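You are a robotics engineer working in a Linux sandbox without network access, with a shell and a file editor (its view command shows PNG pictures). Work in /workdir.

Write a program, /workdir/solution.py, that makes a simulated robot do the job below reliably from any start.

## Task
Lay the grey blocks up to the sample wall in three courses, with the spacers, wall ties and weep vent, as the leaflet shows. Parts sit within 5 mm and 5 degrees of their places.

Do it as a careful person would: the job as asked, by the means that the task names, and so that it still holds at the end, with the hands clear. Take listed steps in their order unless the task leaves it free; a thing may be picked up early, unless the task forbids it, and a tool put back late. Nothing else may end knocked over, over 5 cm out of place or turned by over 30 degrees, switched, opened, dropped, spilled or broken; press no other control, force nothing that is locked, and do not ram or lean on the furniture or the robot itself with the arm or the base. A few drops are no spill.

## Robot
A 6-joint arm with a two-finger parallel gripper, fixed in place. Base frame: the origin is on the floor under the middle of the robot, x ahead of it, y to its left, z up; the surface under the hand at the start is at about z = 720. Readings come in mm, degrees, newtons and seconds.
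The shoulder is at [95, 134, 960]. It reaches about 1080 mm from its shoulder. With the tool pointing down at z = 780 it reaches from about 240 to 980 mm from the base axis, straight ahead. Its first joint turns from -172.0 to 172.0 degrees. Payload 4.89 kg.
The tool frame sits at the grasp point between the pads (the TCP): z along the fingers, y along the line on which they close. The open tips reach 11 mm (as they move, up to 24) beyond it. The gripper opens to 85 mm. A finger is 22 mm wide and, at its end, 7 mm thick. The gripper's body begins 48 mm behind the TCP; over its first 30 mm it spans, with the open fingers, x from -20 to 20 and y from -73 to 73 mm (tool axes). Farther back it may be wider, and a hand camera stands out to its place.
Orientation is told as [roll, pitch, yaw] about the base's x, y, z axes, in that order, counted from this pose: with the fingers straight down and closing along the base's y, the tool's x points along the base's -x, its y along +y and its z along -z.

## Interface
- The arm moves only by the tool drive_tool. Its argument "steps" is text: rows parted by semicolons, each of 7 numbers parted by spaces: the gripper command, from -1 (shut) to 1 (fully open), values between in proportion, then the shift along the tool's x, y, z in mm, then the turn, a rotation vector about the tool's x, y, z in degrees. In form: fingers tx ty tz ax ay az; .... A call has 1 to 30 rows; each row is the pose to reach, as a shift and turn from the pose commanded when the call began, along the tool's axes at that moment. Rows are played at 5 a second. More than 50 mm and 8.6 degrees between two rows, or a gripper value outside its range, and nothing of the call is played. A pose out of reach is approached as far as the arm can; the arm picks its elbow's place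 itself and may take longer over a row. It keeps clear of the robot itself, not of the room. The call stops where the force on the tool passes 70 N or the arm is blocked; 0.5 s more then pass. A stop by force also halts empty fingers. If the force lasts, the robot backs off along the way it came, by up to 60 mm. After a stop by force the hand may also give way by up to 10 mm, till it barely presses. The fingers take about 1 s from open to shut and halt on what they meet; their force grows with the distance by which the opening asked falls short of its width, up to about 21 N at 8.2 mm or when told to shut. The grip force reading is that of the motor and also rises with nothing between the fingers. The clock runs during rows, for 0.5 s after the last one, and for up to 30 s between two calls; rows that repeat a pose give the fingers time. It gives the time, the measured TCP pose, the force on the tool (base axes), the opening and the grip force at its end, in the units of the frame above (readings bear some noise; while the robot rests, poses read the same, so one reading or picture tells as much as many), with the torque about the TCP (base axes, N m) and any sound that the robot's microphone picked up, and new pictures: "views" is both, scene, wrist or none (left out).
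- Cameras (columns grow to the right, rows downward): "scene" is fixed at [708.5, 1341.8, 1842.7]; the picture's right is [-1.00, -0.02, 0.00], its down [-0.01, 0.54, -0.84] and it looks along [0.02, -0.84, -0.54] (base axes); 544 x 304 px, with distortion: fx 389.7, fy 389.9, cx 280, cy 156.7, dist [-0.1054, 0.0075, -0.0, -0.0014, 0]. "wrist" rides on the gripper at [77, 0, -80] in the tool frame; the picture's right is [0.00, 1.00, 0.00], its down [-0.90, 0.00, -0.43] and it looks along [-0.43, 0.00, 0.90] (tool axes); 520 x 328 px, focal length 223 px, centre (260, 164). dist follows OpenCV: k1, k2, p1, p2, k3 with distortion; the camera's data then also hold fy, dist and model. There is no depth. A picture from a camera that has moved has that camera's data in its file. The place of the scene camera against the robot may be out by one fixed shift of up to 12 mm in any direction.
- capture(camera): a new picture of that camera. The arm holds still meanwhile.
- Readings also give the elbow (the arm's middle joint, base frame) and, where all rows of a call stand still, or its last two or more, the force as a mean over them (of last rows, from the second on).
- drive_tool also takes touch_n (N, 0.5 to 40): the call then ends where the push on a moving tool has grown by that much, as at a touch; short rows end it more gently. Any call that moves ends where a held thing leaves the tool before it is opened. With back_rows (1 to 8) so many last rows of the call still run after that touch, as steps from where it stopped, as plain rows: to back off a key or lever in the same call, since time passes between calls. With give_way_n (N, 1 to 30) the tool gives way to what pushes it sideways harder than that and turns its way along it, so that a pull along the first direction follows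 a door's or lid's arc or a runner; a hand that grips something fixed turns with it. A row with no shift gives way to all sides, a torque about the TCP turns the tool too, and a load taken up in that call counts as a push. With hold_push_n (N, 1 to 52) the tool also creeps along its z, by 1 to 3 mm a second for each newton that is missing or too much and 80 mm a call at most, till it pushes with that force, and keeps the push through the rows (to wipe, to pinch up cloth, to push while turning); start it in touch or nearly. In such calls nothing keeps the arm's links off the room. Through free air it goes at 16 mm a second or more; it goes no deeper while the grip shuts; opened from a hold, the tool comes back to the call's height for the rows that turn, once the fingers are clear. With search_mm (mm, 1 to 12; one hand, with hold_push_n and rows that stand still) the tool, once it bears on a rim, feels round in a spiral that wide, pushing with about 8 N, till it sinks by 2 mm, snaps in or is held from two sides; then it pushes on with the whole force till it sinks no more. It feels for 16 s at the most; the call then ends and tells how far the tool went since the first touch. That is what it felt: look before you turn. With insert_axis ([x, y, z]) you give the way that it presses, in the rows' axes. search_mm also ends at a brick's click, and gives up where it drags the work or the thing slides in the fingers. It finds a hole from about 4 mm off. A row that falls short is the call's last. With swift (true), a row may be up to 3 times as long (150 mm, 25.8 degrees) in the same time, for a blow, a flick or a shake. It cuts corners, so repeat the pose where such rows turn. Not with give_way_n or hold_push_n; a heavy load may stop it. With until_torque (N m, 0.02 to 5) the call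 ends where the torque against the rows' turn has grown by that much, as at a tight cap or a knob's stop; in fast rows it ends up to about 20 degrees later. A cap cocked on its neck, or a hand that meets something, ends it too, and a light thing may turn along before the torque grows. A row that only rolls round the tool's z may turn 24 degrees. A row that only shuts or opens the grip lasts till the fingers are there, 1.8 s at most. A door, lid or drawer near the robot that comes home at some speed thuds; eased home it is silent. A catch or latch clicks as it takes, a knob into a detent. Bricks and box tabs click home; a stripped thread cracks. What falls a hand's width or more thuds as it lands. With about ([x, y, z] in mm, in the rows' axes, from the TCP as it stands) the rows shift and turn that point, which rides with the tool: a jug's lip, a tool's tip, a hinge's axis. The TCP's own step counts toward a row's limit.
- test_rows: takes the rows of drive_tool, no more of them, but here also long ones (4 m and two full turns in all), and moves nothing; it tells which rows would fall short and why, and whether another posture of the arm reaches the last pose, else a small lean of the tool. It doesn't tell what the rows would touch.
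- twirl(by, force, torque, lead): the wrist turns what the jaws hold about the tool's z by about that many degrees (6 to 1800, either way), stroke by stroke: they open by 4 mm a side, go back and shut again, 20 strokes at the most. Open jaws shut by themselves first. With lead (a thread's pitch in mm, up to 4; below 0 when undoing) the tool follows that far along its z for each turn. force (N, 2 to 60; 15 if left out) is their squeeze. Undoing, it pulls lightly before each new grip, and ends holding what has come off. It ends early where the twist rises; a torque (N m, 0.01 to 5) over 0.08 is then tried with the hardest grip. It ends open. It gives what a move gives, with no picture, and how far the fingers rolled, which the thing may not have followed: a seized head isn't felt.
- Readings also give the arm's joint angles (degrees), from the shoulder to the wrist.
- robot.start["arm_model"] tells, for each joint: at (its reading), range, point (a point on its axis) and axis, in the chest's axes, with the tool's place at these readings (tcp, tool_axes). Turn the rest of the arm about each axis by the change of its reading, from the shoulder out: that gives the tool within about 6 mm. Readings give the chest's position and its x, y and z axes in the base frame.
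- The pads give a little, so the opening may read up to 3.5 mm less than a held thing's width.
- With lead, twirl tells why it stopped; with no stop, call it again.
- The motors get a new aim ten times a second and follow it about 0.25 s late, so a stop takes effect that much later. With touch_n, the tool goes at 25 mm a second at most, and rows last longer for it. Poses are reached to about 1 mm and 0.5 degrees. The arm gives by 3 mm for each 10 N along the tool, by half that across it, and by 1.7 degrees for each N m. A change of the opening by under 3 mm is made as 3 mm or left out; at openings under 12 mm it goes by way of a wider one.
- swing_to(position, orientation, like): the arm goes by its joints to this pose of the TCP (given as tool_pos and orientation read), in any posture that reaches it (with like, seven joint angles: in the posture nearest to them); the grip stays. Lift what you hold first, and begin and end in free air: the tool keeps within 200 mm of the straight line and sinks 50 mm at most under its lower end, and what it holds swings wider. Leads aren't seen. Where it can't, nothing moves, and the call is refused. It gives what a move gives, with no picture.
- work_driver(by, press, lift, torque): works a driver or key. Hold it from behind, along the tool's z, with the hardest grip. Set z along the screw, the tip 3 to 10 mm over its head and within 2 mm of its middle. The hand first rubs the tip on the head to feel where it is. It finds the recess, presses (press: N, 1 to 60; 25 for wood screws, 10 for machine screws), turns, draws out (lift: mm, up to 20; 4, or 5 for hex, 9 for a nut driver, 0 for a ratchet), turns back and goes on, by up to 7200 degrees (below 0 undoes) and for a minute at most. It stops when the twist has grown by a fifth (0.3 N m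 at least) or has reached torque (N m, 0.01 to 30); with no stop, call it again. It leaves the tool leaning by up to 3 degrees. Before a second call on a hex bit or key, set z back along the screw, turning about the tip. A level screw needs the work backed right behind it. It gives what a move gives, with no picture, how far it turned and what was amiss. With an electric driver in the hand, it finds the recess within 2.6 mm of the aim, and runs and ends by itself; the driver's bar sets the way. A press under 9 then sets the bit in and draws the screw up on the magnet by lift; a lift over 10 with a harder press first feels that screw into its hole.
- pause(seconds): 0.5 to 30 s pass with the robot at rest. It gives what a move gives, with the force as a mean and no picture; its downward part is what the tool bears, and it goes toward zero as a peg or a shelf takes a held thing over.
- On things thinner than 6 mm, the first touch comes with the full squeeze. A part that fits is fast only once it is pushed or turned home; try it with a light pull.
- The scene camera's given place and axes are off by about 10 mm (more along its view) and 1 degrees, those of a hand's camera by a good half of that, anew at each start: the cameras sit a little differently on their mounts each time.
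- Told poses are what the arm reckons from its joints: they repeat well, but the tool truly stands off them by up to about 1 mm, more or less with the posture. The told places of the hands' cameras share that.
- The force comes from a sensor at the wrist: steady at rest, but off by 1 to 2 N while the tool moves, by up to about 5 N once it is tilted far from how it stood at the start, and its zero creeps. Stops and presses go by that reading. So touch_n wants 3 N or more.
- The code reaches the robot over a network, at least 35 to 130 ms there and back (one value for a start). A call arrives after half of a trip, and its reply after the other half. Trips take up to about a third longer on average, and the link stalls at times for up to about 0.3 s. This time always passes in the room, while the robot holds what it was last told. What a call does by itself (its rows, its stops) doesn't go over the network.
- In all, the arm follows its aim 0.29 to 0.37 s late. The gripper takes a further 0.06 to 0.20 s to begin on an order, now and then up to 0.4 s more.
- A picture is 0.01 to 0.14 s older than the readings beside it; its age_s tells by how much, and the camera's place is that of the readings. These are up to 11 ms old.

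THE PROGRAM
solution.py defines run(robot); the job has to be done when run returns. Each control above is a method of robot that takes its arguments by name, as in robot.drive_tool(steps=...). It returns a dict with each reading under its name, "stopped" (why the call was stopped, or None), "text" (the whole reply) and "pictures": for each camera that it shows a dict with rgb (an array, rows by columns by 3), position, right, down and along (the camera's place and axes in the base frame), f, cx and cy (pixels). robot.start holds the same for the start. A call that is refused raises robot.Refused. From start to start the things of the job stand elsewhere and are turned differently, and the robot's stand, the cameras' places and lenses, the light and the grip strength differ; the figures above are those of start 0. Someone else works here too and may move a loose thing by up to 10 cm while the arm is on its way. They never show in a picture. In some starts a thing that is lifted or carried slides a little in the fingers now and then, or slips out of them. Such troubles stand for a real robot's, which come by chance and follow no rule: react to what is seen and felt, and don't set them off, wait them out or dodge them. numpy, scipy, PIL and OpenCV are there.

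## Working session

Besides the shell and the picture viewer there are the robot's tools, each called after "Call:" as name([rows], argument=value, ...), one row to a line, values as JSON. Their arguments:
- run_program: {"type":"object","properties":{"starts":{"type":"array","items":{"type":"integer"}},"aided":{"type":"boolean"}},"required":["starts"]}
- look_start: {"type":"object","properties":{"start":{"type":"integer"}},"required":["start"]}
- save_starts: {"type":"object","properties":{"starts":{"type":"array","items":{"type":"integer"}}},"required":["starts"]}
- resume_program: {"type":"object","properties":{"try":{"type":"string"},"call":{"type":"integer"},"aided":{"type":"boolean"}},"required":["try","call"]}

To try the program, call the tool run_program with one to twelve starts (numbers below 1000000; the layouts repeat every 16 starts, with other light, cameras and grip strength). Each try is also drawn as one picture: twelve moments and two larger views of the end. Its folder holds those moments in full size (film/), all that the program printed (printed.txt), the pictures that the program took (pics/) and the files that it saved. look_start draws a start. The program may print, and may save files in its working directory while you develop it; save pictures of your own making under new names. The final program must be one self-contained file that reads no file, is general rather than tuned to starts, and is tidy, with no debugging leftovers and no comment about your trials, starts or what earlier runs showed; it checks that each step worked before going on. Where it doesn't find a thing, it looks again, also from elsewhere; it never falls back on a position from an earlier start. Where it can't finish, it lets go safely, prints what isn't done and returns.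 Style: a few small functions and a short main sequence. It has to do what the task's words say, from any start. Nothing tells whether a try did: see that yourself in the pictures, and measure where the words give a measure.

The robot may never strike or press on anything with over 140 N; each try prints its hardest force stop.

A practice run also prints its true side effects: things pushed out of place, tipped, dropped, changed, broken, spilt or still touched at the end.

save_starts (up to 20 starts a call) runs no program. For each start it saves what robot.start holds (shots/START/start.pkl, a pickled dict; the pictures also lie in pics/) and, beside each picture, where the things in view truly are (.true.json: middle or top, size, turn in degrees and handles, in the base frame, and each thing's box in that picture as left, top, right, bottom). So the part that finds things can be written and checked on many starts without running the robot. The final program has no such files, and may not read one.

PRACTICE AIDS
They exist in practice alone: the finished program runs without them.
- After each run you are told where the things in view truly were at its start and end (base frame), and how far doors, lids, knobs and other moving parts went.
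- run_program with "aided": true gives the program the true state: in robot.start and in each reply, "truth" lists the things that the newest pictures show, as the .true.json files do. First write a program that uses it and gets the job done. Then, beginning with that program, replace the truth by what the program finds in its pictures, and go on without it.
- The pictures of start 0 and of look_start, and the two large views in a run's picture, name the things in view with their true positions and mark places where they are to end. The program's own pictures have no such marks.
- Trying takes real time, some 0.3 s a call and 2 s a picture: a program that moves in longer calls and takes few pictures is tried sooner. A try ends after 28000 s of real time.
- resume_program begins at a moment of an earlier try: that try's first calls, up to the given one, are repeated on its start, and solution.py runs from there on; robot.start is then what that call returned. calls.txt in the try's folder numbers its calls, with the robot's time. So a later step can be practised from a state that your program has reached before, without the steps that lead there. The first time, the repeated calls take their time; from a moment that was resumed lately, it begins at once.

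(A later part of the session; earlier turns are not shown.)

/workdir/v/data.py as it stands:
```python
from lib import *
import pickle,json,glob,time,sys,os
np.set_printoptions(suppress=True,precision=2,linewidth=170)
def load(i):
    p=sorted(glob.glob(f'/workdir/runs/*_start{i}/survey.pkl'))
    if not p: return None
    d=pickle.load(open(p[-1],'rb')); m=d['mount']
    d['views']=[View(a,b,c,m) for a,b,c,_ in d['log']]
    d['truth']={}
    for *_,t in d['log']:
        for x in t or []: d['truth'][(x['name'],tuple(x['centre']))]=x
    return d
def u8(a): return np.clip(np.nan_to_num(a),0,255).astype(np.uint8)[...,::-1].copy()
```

```bash
cd /workdir && cat src/g_plan.py src/h_act.py src/z_dev.py
```

```text
# ---------------------------------------------------------------- choosing how to take a part

Plan = namedtuple("Plan", "cost part grip opening goal")
APPROACH = 70.0
SLACK = 10.0
HOOK_DIP = 8.0
EASY = 11.0
KEEP_FREE = box((-199, 199), (-28, 113), (0, 300))


def crowding(room):
    """The cost of having only that much room."""
    return np.inf if room < 1.5 else max(0, 8 - room)


def way_in(T):
    return [T @ shift(z=-back) for back in (APPROACH, 40, 20, 0)]


def way_out(kind, T):
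    """Straight up out of its seat, then back along the fingers."""
    free = shift(z=kind.entry + 3) @ T
    return [free, free @ shift(z=kind.entry - APPROACH)]


def hover_height(site, kind, goal):
    return max(kind.entry + 20, site.wall[2, 3] + APPROACH - Part(kind, goal).points[:, 2].min())


def ways_to_take(site, part, grips):
    """Plans without a goal, for the grips that the hand can come to, cheapest first."""
    obstacles, plans = site.obstacles(part), []
    for one in grips:
        T = part.pose @ one.pose
        if T[2, 2] > -0.5 or (shut := crowding(site.arm.clearance(T, one.width, obstacles))) == np.inf:
            continue
        for play in (26, 16, 9):
            opening = min(one.width + play, FULL_OPEN)
            room = min(site.arm.clearance(pose, opening, obstacles) for pose in way_in(T))
            cost = one.cost + tilt(T) / 10 + max(shut, crowding(room)) + (26 - play) / 6
            plans.append(Plan(cost, part, one, opening, None))
    return sorted((plan for plan in plans if plan.cost < np.inf), key=lambda plan: plan.cost)


def can_lift(site, plan):
    kind, obstacles = plan.part.kind, site.obstacles(plan.part)
    load = apply(inverse(plan.grip.pose), kind.points)
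    return all(site.arm.clearance(T, plan.grip.width, obstacles, load) > 0
               for T in way_out(kind, plan.part.pose @ plan.grip.pose))


def room_to_put(site, kind, goal, hold, width, but=None):
    """The room for the hand where it leaves a part that it holds like that."""
    T, obstacles = shift(z=kind.drop) @ goal @ inverse(hold), site.obstacles(but)
    poses = way_in(T) + [shift(z=hover_height(site, kind, goal)) @ T]
    return min(site.arm.clearance(pose, width + SLACK, obstacles) for pose in poses)


def best_plan(site, parts, goals):
    """The cheapest way to take one of the parts and put it at one of the goals; None if there is none."""
    best = Plan(np.inf, None, None, None, None)
    takes = [plan for part in parts for plan in ways_to_take(site, part, part.kind.grips)]
    for plan in sorted(takes, key=lambda plan: plan.cost):
        if plan.cost >= best.cost:
            break
        if not can_lift(site, plan):
            continue
        part, one = plan.part, plan.grip
        for goal in goals:
            room = room_to_put(site, part.kind, goal, inverse(one.pose), one.width, part)
            twist = site.arm.roll(goal @ one.pose) - site.arm.roll(part.pose @ one.pose)
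            cost = plan.cost + max(crowding(room) - 4, 0) + abs(twist) / 180 + tilt(goal @ one.pose) / 30
            if cost < best.cost:
                best = plan._replace(cost=cost, goal=goal)
    return best if best.part else None


def in_the_way(site):
    zone = moved(site.wall, [KEEP_FREE])
    return [part for part in site.loose if distance_to(zone, part.points).min() < 4]


def is_handy(site, part, T):
    """Whether the part could be taken with ease if it lay at T."""
    pose, part.pose = part.pose, T
    plans = ways_to_take(site, part, [one for one in part.kind.grips if one.cost < 4.5])
    handy = any(plan.cost < EASY - 3 and can_lift(site, plan) for plan in plans[:6])
    part.pose = pose
    return handy


def on_bench(site, kind, T):
    """The pose T, raised or lowered till the part touches the bench."""
    return shift(z=site.wall[2, 3] - Part(kind, T).points[:, 2].min()) @ T


def free_places(site, part):
    """Poses in which a part may rest on the bench, clear of the wall and handy, nearest first."""
    spots = level_grid(site.wall, (-480, 481), (-170, 251), 0, 30).reshape(-1, 3)
    obstacles, bench = site.obstacles(part) + moved(site.wall, [KEEP_FREE]), moved(site.wall, [HEADROOM])
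    for place in sorted(spots, key=lambda point: np.linalg.norm(point - part.pose[:3, 3])):
        for yaw in about_z(90):
            T = on_bench(site, part.kind, frame(site.wall[:3, :3], place) @ yaw @ part.kind.rest)
            footprint = Part(part.kind, T).points * [1, 1, 0] + (site.wall[2, 3] + 28) * UP
            if distance_to(obstacles, footprint).min() > 20 and distance_to(bench, footprint).max() < -20 \
                    and distance_to(obstacles[-1:], footprint).min() > 45 and is_handy(site, part, T):
                yield T


def hook(hole, bearing, lean):
    """The shut fingers, leaning, with the lower edge of their tips dipped into a hole."""
    edge = shift(*hole) @ turn(z=bearing) @ shift(-HOOK_DIP / np.tan(np.radians(2 * lean)), 0, -HOOK_DIP)
    return edge @ turn(y=-lean) @ frame(DOWNWARD, 0) @ shift(-11, 0, -tip_reach(0))


def trail(site, block, hole, step):
    """The poses of a block that is pulled by a hole, step after step, as far as it runs free."""
    beside = [one for one in site.obstacles(block) if corners(one)[:, 2].max() > site.wall[2, 3] + 1]
    least, T = min(distance_to(beside, block.points).min() - 1, 10), block.pose
    for _ in range(20):
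        ahead = apply(T, hole) + step
        swing = np.degrees(np.arctan2(step @ T[:3, 1] * np.sign(hole[0]), 130))
        T = frame((turn(z=swing) @ T)[:3, :3], ahead) @ shift(*-hole)
        if distance_to(beside, Part(block.kind, T).points).min() < least:
            return
        yield T


def pull_plan(site, block):
    """(first, last pose of the tool) to pull a block by its near hole to where it is handy; None if none does."""
    holes = [np.array([x, 0, BLOCK_HEIGHT]) for x in ((-PITCH / 2, PITCH / 2) if block.kind is FULL else (0,))]
    hole = min(holes, key=lambda hole: np.linalg.norm(apply(block.pose, hole) - site.arm.shoulder))
    x, y, _ = apply(block.pose, hole) - site.arm.shoulder
    obstacles, options = site.obstacles(block), []
    for bearing in np.degrees(np.arctan2(y, x)) + np.arange(-75, 76, 15):
        step = -12 * turn(z=bearing)[:3, 0]
        poses = list(trail(site, block, hole, step))
        count = next((n + 3 for n in range(1, len(poses) - 2, 2) if is_handy(site, block, poses[n])), 0)
        for side, lean in itertools.product((0, -20, 20, -40, 40), (30, 37, 44)) if count else ():
            T = hook(apply(block.pose, hole), bearing + side, lean)
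            way = [T @ shift(z=-APPROACH)] + [shift(*n * step) @ T for n in range(count + 1)]
            room = min(site.arm.clearance(pose, 0, obstacles) for pose in way)
            options.append((crowding(room - 4) + abs(side) / 10 + lean / 10 + count / 5, T, way[-1]))
    cost, *ends = min(options, key=lambda option: option[0], default=[np.inf])
    return ends if cost < np.inf else None


# ---------------------------------------------------------------- taking and laying

def fit_part(views, part, spread, blockers):
    """(quality, pose) of a part near where it is thought to be."""
    kind, pivot = part.kind, shift(*part.kind.points.mean(0))
    T = refine(views, kind.edges, part.pose, spread, blockers, pivot, (5, 3, 1.5, 0))
    return quality(views, kind.edges, T, blockers), T


def confirm(site, part, views, spread, within):
    """Measures a loose part again; it is trouble if it is not there any more."""
    grade, T = fit_part(views, part, spread, site.obstacles(part))
    LOG(site, "confirm", part, views, T, grade)  #dev
    if grade < LIKELY or np.linalg.norm(Part(part.kind, T).points - part.points, axis=1).mean() > within:
        raise Trouble(f"the {part.kind.name} is not where it was")
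    part.pose = T


def inspect(site, part):
    """Measures a part from three sides if it is thin or lies askew; tells whether it did."""
    if part.kind not in (TIE, VENT) and tilt(part.pose) < 5:
        return False
    target = apply(inverse(site.wall), part.points.mean(0))
    views = look(site, [(target, bearing, 25, 210) for bearing in (10, 90, 170)])
    confirm(site, part, views, (2, 2, 3, 4, 3, 2), 10)
    return True


def grasp(site, plan):
    """Comes to the part, sees that it is still between the fingers, and shuts them."""
    part, arm = plan.part, site.arm
    arm.asked = plan.opening
    travel(site, way_in(part.pose @ plan.grip.pose)[0])
    confirm(site, part, [site.snap()], part.kind.sliding, 8)
    site.go(part.pose @ plan.grip.pose @ shift(z=20 - APPROACH))
    site.go(part.pose @ plan.grip.pose, touch_n=5)
    confirm(site, part, [site.snap()], part.kind.sliding, 4)
    arm.set_fingers(0)
    LOG(site, f"shut {arm.opening}")  #dev
    if abs(arm.opening + 1 - plan.grip.width) > 5:
        raise Trouble(f"the {part.kind.name} is not in the fingers")


def take(site, plan):
    grasp(site, plan)
    kind = plan.part.kind
    site.loose.remove(plan.part)
    site.held = Part(kind, inverse(plan.grip.pose))
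    site.go(*way_out(kind, site.arm.tool))


def measure_held(site):
    """Sees how the part sits in the fingers now, and gives its pose."""
    view, held = site.snap(), site.held
    grade, T = fit_part([view], Part(held.kind, view.tool @ held.pose), held.kind.slipping, site.obstacles())
    LOG(site, "held", Part(held.kind, view.tool @ held.pose), [view], T, grade)  #dev
    if grade > LIKELY - 0.1:
        held.pose = inverse(view.tool) @ T
    return view.tool @ held.pose


def is_seated(kind, T, goal):
    offsets = Part(kind, T).points - Part(kind, goal).points
    return np.linalg.norm(offsets.mean(0)[:2]) < 4.5 and offsets[:, 2].mean() < kind.drop + 3 and np.ptp(offsets[:, 2]) < 7


def release(site):
    """Opens the fingers a little and draws them back."""
    site.arm.set_fingers(site.arm.opening + SLACK)
    site.held = None
    site.go(site.arm.tool @ shift(z=-APPROACH))


def put(site, goal):
    """Lowers the held part into its place by touch, trying beside it if it rides on something, and lets go."""
    arm, held, kind = site.arm, site.held, site.held.kind
    travel(site, shift(z=hover_height(site, kind, goal)) @ goal @ inverse(held.pose))
    for x, y in ((0, 0), (0, 0), (1, 0), (-1, 0), (0, 1), (0, -1)):
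        measure_held(site)
        if room_to_put(site, kind, goal, held.pose, round(arm.opening)) < -1:
            raise Trouble(f"the {kind.name} has slid too far in the fingers")
        target = goal @ shift(2 * x, 2 * y) @ inverse(held.pose)
        site.go(shift(z=kind.entry + 8) @ target)
        site.go(shift(z=kind.entry + 4) @ target)
        stopped = arm.move(shift(z=-kind.touch / 2) @ target, touch_n=kind.touch)
        LOG(site, f"down {stopped and stopped[:40]} {(inverse(target) @ arm.tool)[:3, 3].round(1)}")  #dev
        if arm.opening < 2:
            raise Trouble(f"the {kind.name} has slipped out")
        if is_seated(kind, measure_held(site), goal):
            release(site)
            return Part(kind, goal)
        site.go(shift(z=kind.entry + 12) @ target)
    raise Trouble(f"the {kind.name} does not go into its place")


def set_aside(site, part):
    """Moves a loose part to a free place, right way up or so nearly that it falls that way."""
    inspect(site, part)
    places = list(itertools.islice(free_places(site, part), 24))
    for roll in (0, 30, -30):
        if plan := best_plan(site, [part], [on_bench(site, part.kind, T @ turn(x=roll)) for T in places]):
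            take(site, plan)
            return site.loose.append(put(site, plan.goal))
    raise Trouble(f"a {part.kind.name} cannot be taken where it lies")


def pull(site, block, first, last):
    """Hooks a block by a hole and pulls it along the bench."""
    site.arm.asked = 0
    travel(site, first @ shift(z=-APPROACH))
    confirm(site, block, [site.snap()], block.kind.sliding, 4)
    site.go(shift(z=HOOK_DIP + 6) @ first)
    site.go(first, touch_n=6)
    site.go(last, touch_n=25)
    site.go(site.arm.tool @ shift(z=-APPROACH))


def choose(site, parts, goals):
    """The plan for the farthest part that is easy to lay, as the growing wall will bar the way to it.
    A block that is not easy is pulled nearer instead; then there is no plan yet."""
    for part in sorted(parts, key=lambda part: -np.linalg.norm(part.pose[:3, 3] - site.arm.shoulder)):
        plan = best_plan(site, [part], goals)
        if plan and plan.cost < EASY:
            return plan
        if part.kind in (FULL, HALF) and (ends := pull_plan(site, part)):
            LOG(site, f"pull {apply(inverse(site.wall), part.pose[:3, 3]).round()} tilt {tilt(ends[0]):.0f} by {((ends[1] - ends[0])[:3, 3] @ site.wall[:3, :3]).round()}")  #dev
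            pull(site, part, *ends)
            survey(site)
            return None
    plan = best_plan(site, parts, goals)
    if plan is None:
        set_aside(site, parts[0])
    return plan


def advance(site, kind, goal):
    """Does the next thing that is needed to lay a part; true once it is laid."""
    goals = [goal @ same for same in kind.turns]
    parts = [part for part in site.loose if part.kind is kind]
    for part in in_the_way(site)[:1]:
        set_aside(site, part)
        return False
    if not parts:
        raise Trouble(f"no {kind.name} is to be seen")
    plan = choose(site, parts, goals)
    if plan and inspect(site, plan.part):
        plan = best_plan(site, [plan.part], goals)
    if plan is None:
        return False
    LOG(site, f"plan {kind.name} cost {plan.cost:.1f} open {plan.opening} tilt {tilt(plan.part.pose @ plan.grip.pose):.0f}")  #dev
    take(site, plan)
    part = put(site, plan.goal)
    site.loose.append(part)
    confirm(site, part, [site.snap()], (2, 2, 2, 0, 0, kind.sliding[5]), 4)
    site.loose.remove(part)
    site.laid.append(part)
    return True


def get_clear(site):
    """After trouble: sets down what is still held and draws the hand back."""
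    if site.held and site.arm.opening > 2:
        kind = site.held.kind
        site.go(*way_out(kind, site.arm.tool))
        for goal in free_places(site, Part(kind, site.arm.tool @ site.held.pose)):
            if room_to_put(site, kind, goal, site.held.pose, round(site.arm.opening)) > 1:
                site.loose.append(put(site, goal))
                return
    release(site)


def lay(site, kind, goal):
    for attempt in range(10):
        try:
            if advance(site, kind, goal):
                return
        except Trouble as trouble:
            print(f"looking again: {trouble}")
            get_clear(site)
            survey(site, (0, 25, -25)[attempt % 3])
    raise Trouble(f"the {kind.name} could not be laid")


def run(robot):
    site, steps = Site(robot), leaflet_steps()
    try:
        find_wall(site)
        survey(site)
        for kind, place in steps:
            lay(site, kind, site.wall @ place)
    except Trouble as trouble:
        print(f"stopped: {trouble}; not laid:", ", ".join(kind.name for kind, _ in steps[len(site.laid):]))


import pickle as _pk
_EVENTS=[]
_NAMES={'block':'slim block','half block':'slim half block','spacer':'joint spacer','tie':'wall tie','vent':'weep vent'}
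def _fmt(site,T):
    L=inverse(site.wall)@T
    return ' '.join(f'{v:.1f}' for v in L[:3,3])+' | '+' '.join(f'{v:.1f}' for v in Rotation.from_matrix(L[:3,:3]).as_euler('xyz',degrees=True))
def LOG(site,tag,part=None,views=(),T=None,grade=None):
    r=site.arm.reply; line=f"[{site.robot.n} t{r['time_s']:.0f}] {tag}"
    truth=site.robot.truth
    if tag=='survey':
        line+=' '+', '.join(f"{p.kind.name}({(inverse(site.wall)@p.pose)[0,3]:.0f},{(inverse(site.wall)@p.pose)[1,3]:.0f}{'' if tilt(p.pose)<3 else ',t%d'%tilt(p.pose)})" for p in site.loose)
    if part is not None:
        d=inverse(part.pose)@T
        line+=f" {part.kind.name} q{grade:.2f} at {_fmt(site,T)} d "+' '.join(f'{v:.1f}' for v in np.r_[d[:3,3],rotation_vector(d)])
        if truth:
            P=Part(part.kind,np.eye(4)).points; c=apply(T,(P.min(0)+P.max(0))/2)
            t=min(truth,key=lambda t:np.linalg.norm(c-t['centre']))
            line+=f" ERR {((c-t['centre'])@site.wall[:3,:3]).round(1)} yaw {(heading(T)-t['yaw']+45)%90-45:.1f} tilt {t.get('tilt')}"
    print(line)
    _EVENTS.append(dict(n=site.robot.n,tag=tag,wall=site.wall,mount=site.mount,rack=site.rack,truth=truth,T=T,grade=grade,
        part=part and (part.kind.name,part.pose),views=[({k:v for k,v in w.shot[0].items() if k!='rgb'},)+w.shot[1:] for w in views],
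        loose=[(p.kind.name,p.pose) for p in site.loose if p is not part],laid=[(p.kind.name,p.pose) for p in site.laid]))
class _Robot:
    truth=None
    def __init__(self,robot): self.robot,self.start,self.Refused,self.n=robot,robot.start,robot.Refused,0
    def __getattr__(self,name):
        def call(**k):
            self.n+=1; r=getattr(self.robot,name)(**k)
            if name=='capture': self.truth=r.get('truth')
            for p in (r.get('pictures') or {}).values(): p['n']=self.n
            return r
        return call
_run=run
def run(robot):
    np.set_printoptions(suppress=True,precision=1,linewidth=170)
    try: _run(_Robot(robot))
    finally: _pk.dump(_EVENTS,open('events.pkl','wb'))
```

```bash
cd /workdir && cat v/ev.py v/fake.py && ls v runs runs/010_start1 && cut -c1-200 runs/010_start1/printed.txt | head -70
```

```text
from data import *
KINDS={k.name:k for k in (FULL,HALF,SPACER,TIE,VENT)}
def events(run):
    run=glob.glob(f'/workdir/runs/{run}*')[0]; E=pickle.load(open(run+'/events.pkl','rb'))
    for e in E: e['run']=run
    return E
@lru_cache
def files(run):
    F=sorted(glob.glob(run+'/pics/*_wrist.png'),key=lambda f:int(os.path.basename(f).split('_')[0]))[1:]
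    N=[int(l.split()[0]) for l in open(run+'/calls.txt') if 'capture' in l]
    return dict(zip(N,F))
def views_of(e):
    out=[]
    for p,tool,op in e['views']:
        f=files(e['run'])[p['n']]
        out.append(View(dict(p,rgb=cv2.imread(f)[...,::-1].copy()),tool,op,e['mount']))
    return out
def blockers_of(e): return moved(e['wall'],ROOM_BOXES)+e['rack']+boxes_of([Part(KINDS[n],T) for n,T in e['loose']+e['laid']])
def overlay(v,items,s=1.5,label='',crop=None):
    im=cv2.resize(v.shot[0]['rgb'][...,::-1].copy(),None,fx=s,fy=s,interpolation=cv2.INTER_CUBIC)
    m=cv2.resize(np.isnan(v.rgb[...,0]).astype(np.uint8),im.shape[1::-1],interpolation=cv2.INTER_NEAREST)
    cv2.drawContours(im,cv2.findContours(m,cv2.RETR_LIST,cv2.CHAIN_APPROX_NONE)[0],-1,(255,200,0),1)
    for E,T,col in items:
        E=visible(v,E,T,[]); P=apply(T,E[:,:3]); p=v.project(P); a=unit(v.project(P+E[:,3:6]@T[:3,:3].T)-p)
        z=apply(inverse(v.camera),P)[:,2:]; p=p+a[:,::-1]*[1,-1]*E[:,12:]*v.focal/z
        for q in (p+0.5)*s-0.5:
            if abs(q).max()<5000: cv2.circle(im,tuple(np.rint(q*8).astype(int)),9,col,-1,cv2.LINE_AA,3)
    if crop: im=im[int(crop[2]*s):int(crop[3]*s),int(crop[0]*s):int(crop[1]*s)].copy()
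    cv2.putText(im,label,(5,15),0,0.5,(0,255,255),1); return im
def tiles(ims,cols,out='a.png'):
    ims=list(ims)
    while len(ims)%cols: ims.append(np.zeros_like(ims[0]))
    cv2.imwrite(out,np.vstack([np.hstack(ims[r:r+cols]) for r in range(0,len(ims),cols)]))
if __name__=='__main__':
    E=events(sys.argv[1]); s=float(sys.argv[2]); cols=int(sys.argv[3]); crop=eval(sys.argv[4]); ims=[]
    for n in map(int,sys.argv[5:]):
        e=[e for e in E if e['n']==n and e['part']][0]; k=KINDS[e['part'][0]]
        for v in views_of(e): ims.append(overlay(v,[(k.edges,e['part'][1],(0,255,0)),(k.edges,e['T'],(255,0,255))],s,f"{n} {e['tag']} {e['grade']:.2f}",crop))
    tiles(ims,cols)
import lib
from data import *
KINDS={k.name:k for k in (FULL,HALF,SPACER,TIE,VENT)}
P=pickle.load(open('parts.pkl','rb'))
class Fake:
    def __init__(s,i):
        s.start=pickle.load(open(f'../shots/{i}/start.pkl','rb')); s.r=dict(s.start); s.rows=0; s.site=None; s.width=0
    def drive_tool(s,steps,**o):
        rows=np.array([list(map(float,r.split())) for r in steps.split(';')]); T=s.site.arm.tool; s.rows+=len(rows)
        prev=np.eye(4)
        for r in rows:
            N=nudge(r[1:]); g=gap(prev,N); assert g[0]<50 and g[1]<8.6,g; prev=N
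            if s.site.arm.link_balls(T@N) is None: print('    !! out of reach')
        T=T@N
        s.r=dict(s.r,tool_pos=T[:3,3],orientation=Rotation.from_matrix(T[:3,:3]@DOWNWARD.T).as_euler('xyz',degrees=True),opening=max((rows[-1,0]+1)/2*85,s.width),stopped=None)
        return s.r
    def capture(s,camera): return s.r
def sim(i,verbose=True,perturb=None):
    r=Fake(i); site=Site(r); r.site=site; site.wall=P[i]['wall']; site.rack=moved(P[i]['rack'],RACK_BOXES)
    site.loose=[Part(KINDS[n],T) for n,T in P[i]['parts']]
    for p in site.loose:
        low=p.points[:,2].min()-site.wall[2,3]
        if p.kind is TIE and low<0: p.pose=shift(z=-low)@p.pose
    if perturb: perturb(site)
    lib.confirm=lambda *a:None
    lib.measure_held=lambda site: shift(z=0)@site.goal
    og,op=sim.og,sim.op
    def grasp(site,plan):
        r.width=plan.grip.width; T=plan.part.pose@plan.grip.pose
        if verbose and (plan.cost>9 or tilt(T)>25): print(f'   {len(site.laid)} {plan.part.kind.name} at',apply(inverse(site.wall),plan.part.pose[:3,3]).round(),f'cost {plan.cost:.1f} gripcost {plan.grip.cost:.1f} open {plan.opening:.0f} tilt {tilt(T):.0f}','DRAG' if plan.goal is None else '',plan.grip.pose[:3,3].round() if plan.goal is None else '')
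        og(site,plan)
    def put(site,goal):
        site.goal=goal; r.width=site.arm.opening; p=op(site,goal); r.width=0
        if p.kind is TIE and abs(goal[2,1])>0.3: print("   rolled"); p.pose=on_bench(site,TIE,goal@turn(x=-np.degrees(np.arcsin(goal[2,1]))))
        if verbose and abs(apply(inverse(site.wall),goal[:3,3])[2]-0)<35 and distance_to(moved(site.wall,[KEEP_FREE]),goal[None,:3,3])>10: print('   aside',p.kind.name,apply(inverse(site.wall),goal[:3,3]).round())
        return p
    lib.grasp,lib.put=grasp,put
    def pull(site,b,first,last):
        sim.opl(site,b,first,last); way=(last-first)[:3,3]; n=round(np.linalg.norm(way)/12)
        hole=min([np.array([x,0,BLOCK_HEIGHT]) for x in ((-50.8,50.8) if b.kind is FULL else (0,))],key=lambda h:np.linalg.norm(apply(b.pose,h)-first[:3,3]))
        a=inverse(site.wall)@b.pose; b.pose=list(trail(site,b,hole,way/n))[n-1]; c=inverse(site.wall)@b.pose
        print('   pull',len(site.laid),b.kind.name,a[:2,3].round(),round(heading(a)),'->',c[:2,3].round(),round(heading(c)),'lean',round(tilt(first)),(way@site.wall[:3,:3]).round())
    lib.pull=pull
    def survey(site,swing=0):
        site.arm.asked=85; r.width=0
        v=look(site,[(t,b+swing,*x) for t,b,*x in BENCH_VIEWS])
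        if len(v)<10: print('   views',len(v))
    lib.survey=survey
    t=time.time()
    try:
        site.go(shift(*site.arm.tool[:2,3],1230)@turn(y=-12)@frame(DOWNWARD,0)); look(site,[((0, 60, 100), 90, 15, 420)]); v=look(site,WALL_VIEWS); survey(site)
        for kind,place in leaflet_steps(): lay(site,kind,site.wall@place)
    except Trouble as e: print('   FAILED',e)
    print(i,'laid',len(site.laid),'rows',r.rows,f'{time.time()-t:.0f}s',flush=True)
sim.og,sim.op,sim.opl=lib.grasp,lib.put,lib.pull
Site.snap=lambda s:1
if __name__=='__main__':
    for i in map(int,sys.argv[1:]): sim(i)
runs:
002_start0
003_start0
004_start1
005_start1
005_start2
005_start3
005_start6
006_start0
006_start10
006_start11
006_start12
006_start13
006_start14
006_start15
006_start4
006_start5
006_start7
006_start8
006_start9
007_start0
008_start0
009_start1
010_start1

runs/010_start1:
calls.txt
events.pkl
film
film.png
pics
printed.txt
solution.py

v:
a.png
b.png
ba0.py
c.png
cal0.pkl
cam.py
data.py
dbg.py
dbg2.py
dbg3.py
dbg4.py
dbg5.py
draw.py
ev.py
fake.py
lib.py
lib_old.py
m0.py
map.py
mkparts.py
o1.txt
o2.txt
ov.py
parts.pkl
reach.py
reach2.py
scene0.png
scene1.png
show.py
t1.py
t2.py
t3.py
t4.py
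t5.py
t6.py
wrist0.png
wrist1.png
[38 t58] survey block(-437,54), block(-413,-29), block(-445,-124), block(-342,164), block(431,-161), half block(414,-53), half block(258,-49), spacer(256,-130), spacer(-150,-80), spacer(-274,-174), sp
[40 t86] confirm spacer q0.62 at 20.4 -51.2 0.0 | 0.0 0.0 135.1 d 0.2 -0.0 0.0 0.0 0.0 0.0 ERR [ 1.7  1.5 -0.4] yaw -8.0 tilt 2
[43 t90] confirm spacer q0.48 at 19.9 -51.3 0.0 | 0.0 0.0 135.1 d 0.3 0.4 0.0 0.0 0.0 0.0 ERR [ 1.2  1.4 -0.4] yaw -8.0 tilt 2
[44 t92] shut 49.9
[47 t97] held spacer q0.37 at 97.2 -103.3 56.3 | -8.7 -6.9 90.4 d 6.2 -7.0 -13.6 -8.6 -7.1 -0.0 ERR [  5.6   4.3 -15.4] yaw -7.7 tilt 1
[50 t102] down None [-0.6 -0.   2. ]
[51 t102] held spacer q0.44 at 91.9 -106.8 7.1 | -7.8 -9.8 90.6 d 3.2 -2.0 9.1 -8.0 -10.0 -0.0 ERR [ 3.4  2.7 -7.7] yaw -7.5 tilt 11
[53 t103] held spacer q0.40 at 89.7 -107.8 36.6 | -4.8 -9.1 91.1 d -0.9 2.3 2.2 3.7 0.8 -0.0 ERR [ 2.2  1.9 -6.1] yaw -7.9 tilt 10
[56 t108] down None [-0.8 -0.3  1.5]
[57 t108] held spacer q0.42 at 90.1 -109.8 -0.7 | -0.3 0.4 90.0 d 0.0 0.3 1.0 -0.3 0.8 0.0 ERR [ 0.5  0.9 -5. ] yaw -9.0 tilt 19
[59 t111] plan block cost 10.0 open 82.0 tilt 30
[61 t116] confirm block q0.51 at -342.5 164.3 0.0 | 0.0 0.0 13.8 d -0.0 0.7 0.0 0.0 0.0 0.1 ERR [2.5 2.6 0.5] yaw -0.3 tilt 0
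[64 t120] confirm block q0.43 at -342.3 164.2 0.0 | 0.0 0.0 13.7 d 0.2 -0.1 0.0 0.0 0.0 -0.0 ERR [2.8 2.5 0.5] yaw -0.4 tilt 0
[65 t122] shut 55.9
[68 t129] held block q0.40 at -101.6 4.1 70.2 | 2.9 -1.8 0.7 d -0.3 3.7 0.4 3.0 -1.7 0.3 ERR [1.2 2.5 0.6] yaw -0.4 tilt 0
[71 t134] down stopped in row 3: the force on the tool  [ 0.8  0.7 -0.7]
[72 t134] held block q0.45 at -101.7 0.3 9.1 | -0.7 -1.7 0.1 d 0.1 -1.0 0.1 -1.5 -1.6 -0.1 ERR [1.1 1.9 0.6] yaw 0.0 tilt 2
[75 t137] confirm block q0.46 at -102.0 -0.7 6.9 | 0.0 0.0 -0.0 d -0.4 -0.7 -1.1 0.0 0.0 -0.0 ERR [ 1.7  0.6 -0.6] yaw -0.1 tilt 0
[75 t137] plan block cost 6.8 open 65.0 tilt 10
[77 t140] confirm block q0.57 at -439.2 54.9 0.0 | 0.0 0.0 0.3 d -1.9 0.5 0.0 0.0 0.0 0.0 ERR [0.4 2.2 0.5] yaw 0.2 tilt 0
[80 t145] confirm block q0.39 at -437.5 54.6 0.0 | 0.0 0.0 0.2 d 1.7 -0.3 0.0 0.0 0.0 -0.1 ERR [2.1 1.9 0.5] yaw 0.1 tilt 0
[81 t146] shut 55.9
[84 t155] held block q0.41 at 99.3 2.0 67.0 | 0.6 0.8 0.1 d -2.1 0.8 -2.2 0.4 0.5 0.1 ERR [-1.   0.5 -1.6] yaw 0.0 tilt 1
[87 t160] down stopped in row 3: the force on the tool  [ 1.3 -0.3  2.2]
[88 t160] held block q0.37 at 103.0 -0.1 8.3 | 0.4 -1.1 -0.3 d 3.3 0.0 2.3 0.3 -1.5 -0.5 ERR [ 1.   0.6 -0.2] yaw -0.4 tilt 0
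[91 t163] confirm block q0.52 at 102.6 0.4 7.4 | 0.0 0.0 -0.1 d 1.0 0.4 -0.6 0.0 0.0 -0.1 ERR [ 1.2  1.4 -0.2] yaw -0.2 tilt 0
[97 t173] confirm vent q0.67 at 289.7 100.0 3.9 | 0.0 0.0 89.7 d -0.2 0.2 -0.4 0.0 0.0 -0.3 ERR [-113.4  -17.6   15.1] yaw 25.6 tilt 0
[97 t173] plan vent cost 0.1 open 33.0 tilt 0
[99 t177] confirm vent q0.31 at 276.4 78.0 3.9 | 0.0 0.0 87.3 d -22.1 13.1 0.0 -0.0 0.0 -2.3 ERR [ 18.7 127.5   7.1] yaw -4.7 tilt 0
looking again: the vent is not where it was
[121 t209] survey block(-413,-29), block(-446,-123), block(431,-161), half block(414,-53), half block(259,-48), spacer(257,-130), spacer(-150,-80), spacer(-274,-173), spacer(155,-82), spacer(-178,-160
[127 t227] confirm vent q0.69 at 289.7 100.1 3.8 | -0.0 -0.2 89.9 d -0.3 0.4 -0.6 -0.0 -0.2 -0.0 ERR [-113.5  -17.6   15. ] yaw 25.8 tilt 0
[127 t227] plan vent cost 0.2 open 33.0 tilt 0
[129 t231] confirm vent q0.62 at 289.5 100.0 3.8 | -0.0 -0.2 89.5 d -0.1 0.2 0.0 -0.0 -0.0 -0.4 ERR [-113.7  -17.7   15. ] yaw 25.4 tilt 0
[132 t236] confirm vent q0.39 at 282.5 104.1 3.9 | -0.0 -0.2 88.7 d 4.1 7.1 0.0 -0.0 0.0 -0.7 ERR [-120.7  -13.6   15. ] yaw 24.7 tilt 0
looking again: the vent is not where it was
[154 t267] survey block(-413,-28), block(-445,-123), block(431,-161), half block(414,-53), half block(259,-49), spacer(-274,-173), spacer(155,-82), spacer(257,-130), spacer(-149,-80), spacer(-178,-159
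[160 t286] confirm vent q0.68 at 289.6 100.1 4.0 | 0.1 -0.2 90.0 d -0.7 0.2 0.4 0.1 -0.2 -0.5 ERR [-113.6  -17.6   15.1] yaw 25.9 tilt 0
[160 t286] plan vent cost 0.2 open 33.0 tilt 0
[162 t289] confirm vent q0.32 at 276.7 77.6 3.9 | 0.1 -0.2 86.8 d -22.5 12.9 0.0 0.0 -0.0 -3.2 ERR [ 19.  127.    7.1] yaw -5.2 tilt 0
looking again: the vent is not where it was
[184 t321] survey block(-413,-29), block(-446,-123), block(431,-161), half block(414,-53), half block(258,-49), spacer(-150,-80), spacer(-179,-160), spacer(154,-82), spacer(256,-130), spacer(-63,-129)
[190 t340] confirm vent q0.68 at 289.9 100.1 4.3 | -0.3 -0.4 89.9 d 0.0 -0.3 0.0 -0.3 -0.4 -0.2 ERR [-113.4  -17.7   15.5] yaw 25.8 tilt 0
[190 t340] plan vent cost 0.2 open 33.0 tilt 1
[192 t343] confirm vent q0.62 at 290.1 100.0 4.3 | -0.3 -0.4 89.6 d -0.1 -0.2 0.0 -0.0 0.0 -0.3 ERR [-113.2  -17.8   15.5] yaw 25.5 tilt 0
[195 t348] confirm vent q0.63 at 290.0 100.2 4.3 | -0.3 -0.4 90.2 d 0.2 0.1 0.0 0.0 -0.0 0.6 ERR [-113.3  -17.6   15.5] yaw 26.1 tilt 0
[196 t350] shut 6.8
[199 t355] held vent q0.52 at -0.4 2.6 88.0 | 0.6 -0.1 91.0 d -1.3 0.9 3.4 0.9 -0.4 0.5 ERR [-101.4    3.5   83.2] yaw 0.9 tilt 0
[202 t361] down stopped in row 3: the force on the tool  [-0.8 -0.2 -9.7]
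[203 t361] held vent q0.43 at 0.7 4.7 17.0 | -0.3 1.8 90.1 d -2.0 -0.5 -0.7 -0.2 1.7 -0.2 ERR [-100.9    6.6   12.2] yaw -0.0 tilt 0
[206 t364] confirm vent q0.54 at 2.3 7.2 7.4 | 0.0 0.0 91.2 d 1.2 -2.3 -0.6 0.0 0.0 1.2 ERR [-99.1   8.2   2.5] yaw 1.2 tilt 0
[206 t364] plan spacer cost 0.0 open 76.0 tilt 0
[208 t371] confirm spacer q0.61 at -261.4 61.0 0.0 | 0.0 0.0 135.1 d -0.5 0.6 0.0 0.0 0.0 0.0 ERR [ 1.5  0.9 -0.4] yaw -29.0 tilt 0
[211 t375] confirm spacer q0.25 at -265.3 63.0 0.0 | 0.0 0.0 135.1 d 4.2 1.3 0.0 0.0 0.0 0.0 ERR [-2.4  3.  -0.4] yaw -29.0 tilt 0
looking again: the spacer is not where it was
[233 t410] survey block(-413,-28), block(-445,-123), block(431,-161), half block(414,-53), half block(259,-49), spacer(257,-130), spacer(-149,-80), spacer(-274,-173), spacer(155,-82), spacer(-178,-160
[233 t410] plan spacer cost 0.0 open 76.0 tilt 0
[235 t426] confirm spacer q0.64 at -261.7 61.5 0.0 | 0.0 0.0 135.1 d 0.2 0.7 0.0 0.0 0.0 0.0 ERR [ 1.2  1.5 -0.4] yaw -29.0 tilt 0
[238 t430] confirm spacer q0.23 at -253.1 56.8 0.0 | 0.0 0.0 135.1 d -9.4 -2.7 0.0 0.0 0.0 0.0 ERR [ 9.7 -3.3 -0.4] yaw -29.0 tilt 0
looking again: the spacer is not where it was
[260 t460] survey block(-413,-28), block(-445,-123), block(431,-161), half block(414,-53), half block(259,-49), spacer(-274,-173), spacer(155,-82), spacer(257,-130), spacer(-150,-80), spacer(88,-113),
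[260 t460] plan spacer cost 0.0 open 76.0 tilt 0
[262 t475] confirm spacer q0.40 at -262.4 60.3 0.0 | 0.0 0.0 135.1 d -0.3 2.1 0.0 0.0 0.0 0.0 ERR [ 0.5  0.2 -0.4] yaw -29.0 tilt 0
[265 t480] confirm spacer q0.25 at -265.2 63.3 0.0 | 0.0 0.0 135.1 d 4.2 -0.1 0.0 0.0 0.0 0.0 ERR [-2.4  3.3 -0.4] yaw -29.0 tilt 0
looking again: the spacer is not where it was
[287 t514] survey block(-413,-29), block(-446,-124), block(431,-161), half block(414,-53), half block(259,-49), spacer(-150,-80), spacer(-178,-160), spacer(154,-82), spacer(256,-130), spacer(-63,-129)
[287 t514] plan spacer cost 0.0 open 76.0 tilt 0
[289 t531] confirm spacer q0.62 at -261.2 61.8 0.0 | 0.0 0.0 135.1 d 0.0 -0.2 0.0 0.0 0.0 0.0 ERR [ 1.7  1.8 -0.4] yaw -29.0 tilt 0
[292 t536] confirm spacer q0.52 at -262.0 61.1 0.0 | 0.0 0.0 135.1 d 0.1 1.1 0.0 0.0 0.0 0.0 ERR [ 0.9  1.1 -0.4] yaw -29.0 tilt 0
[293 t538] shut 49.1
```

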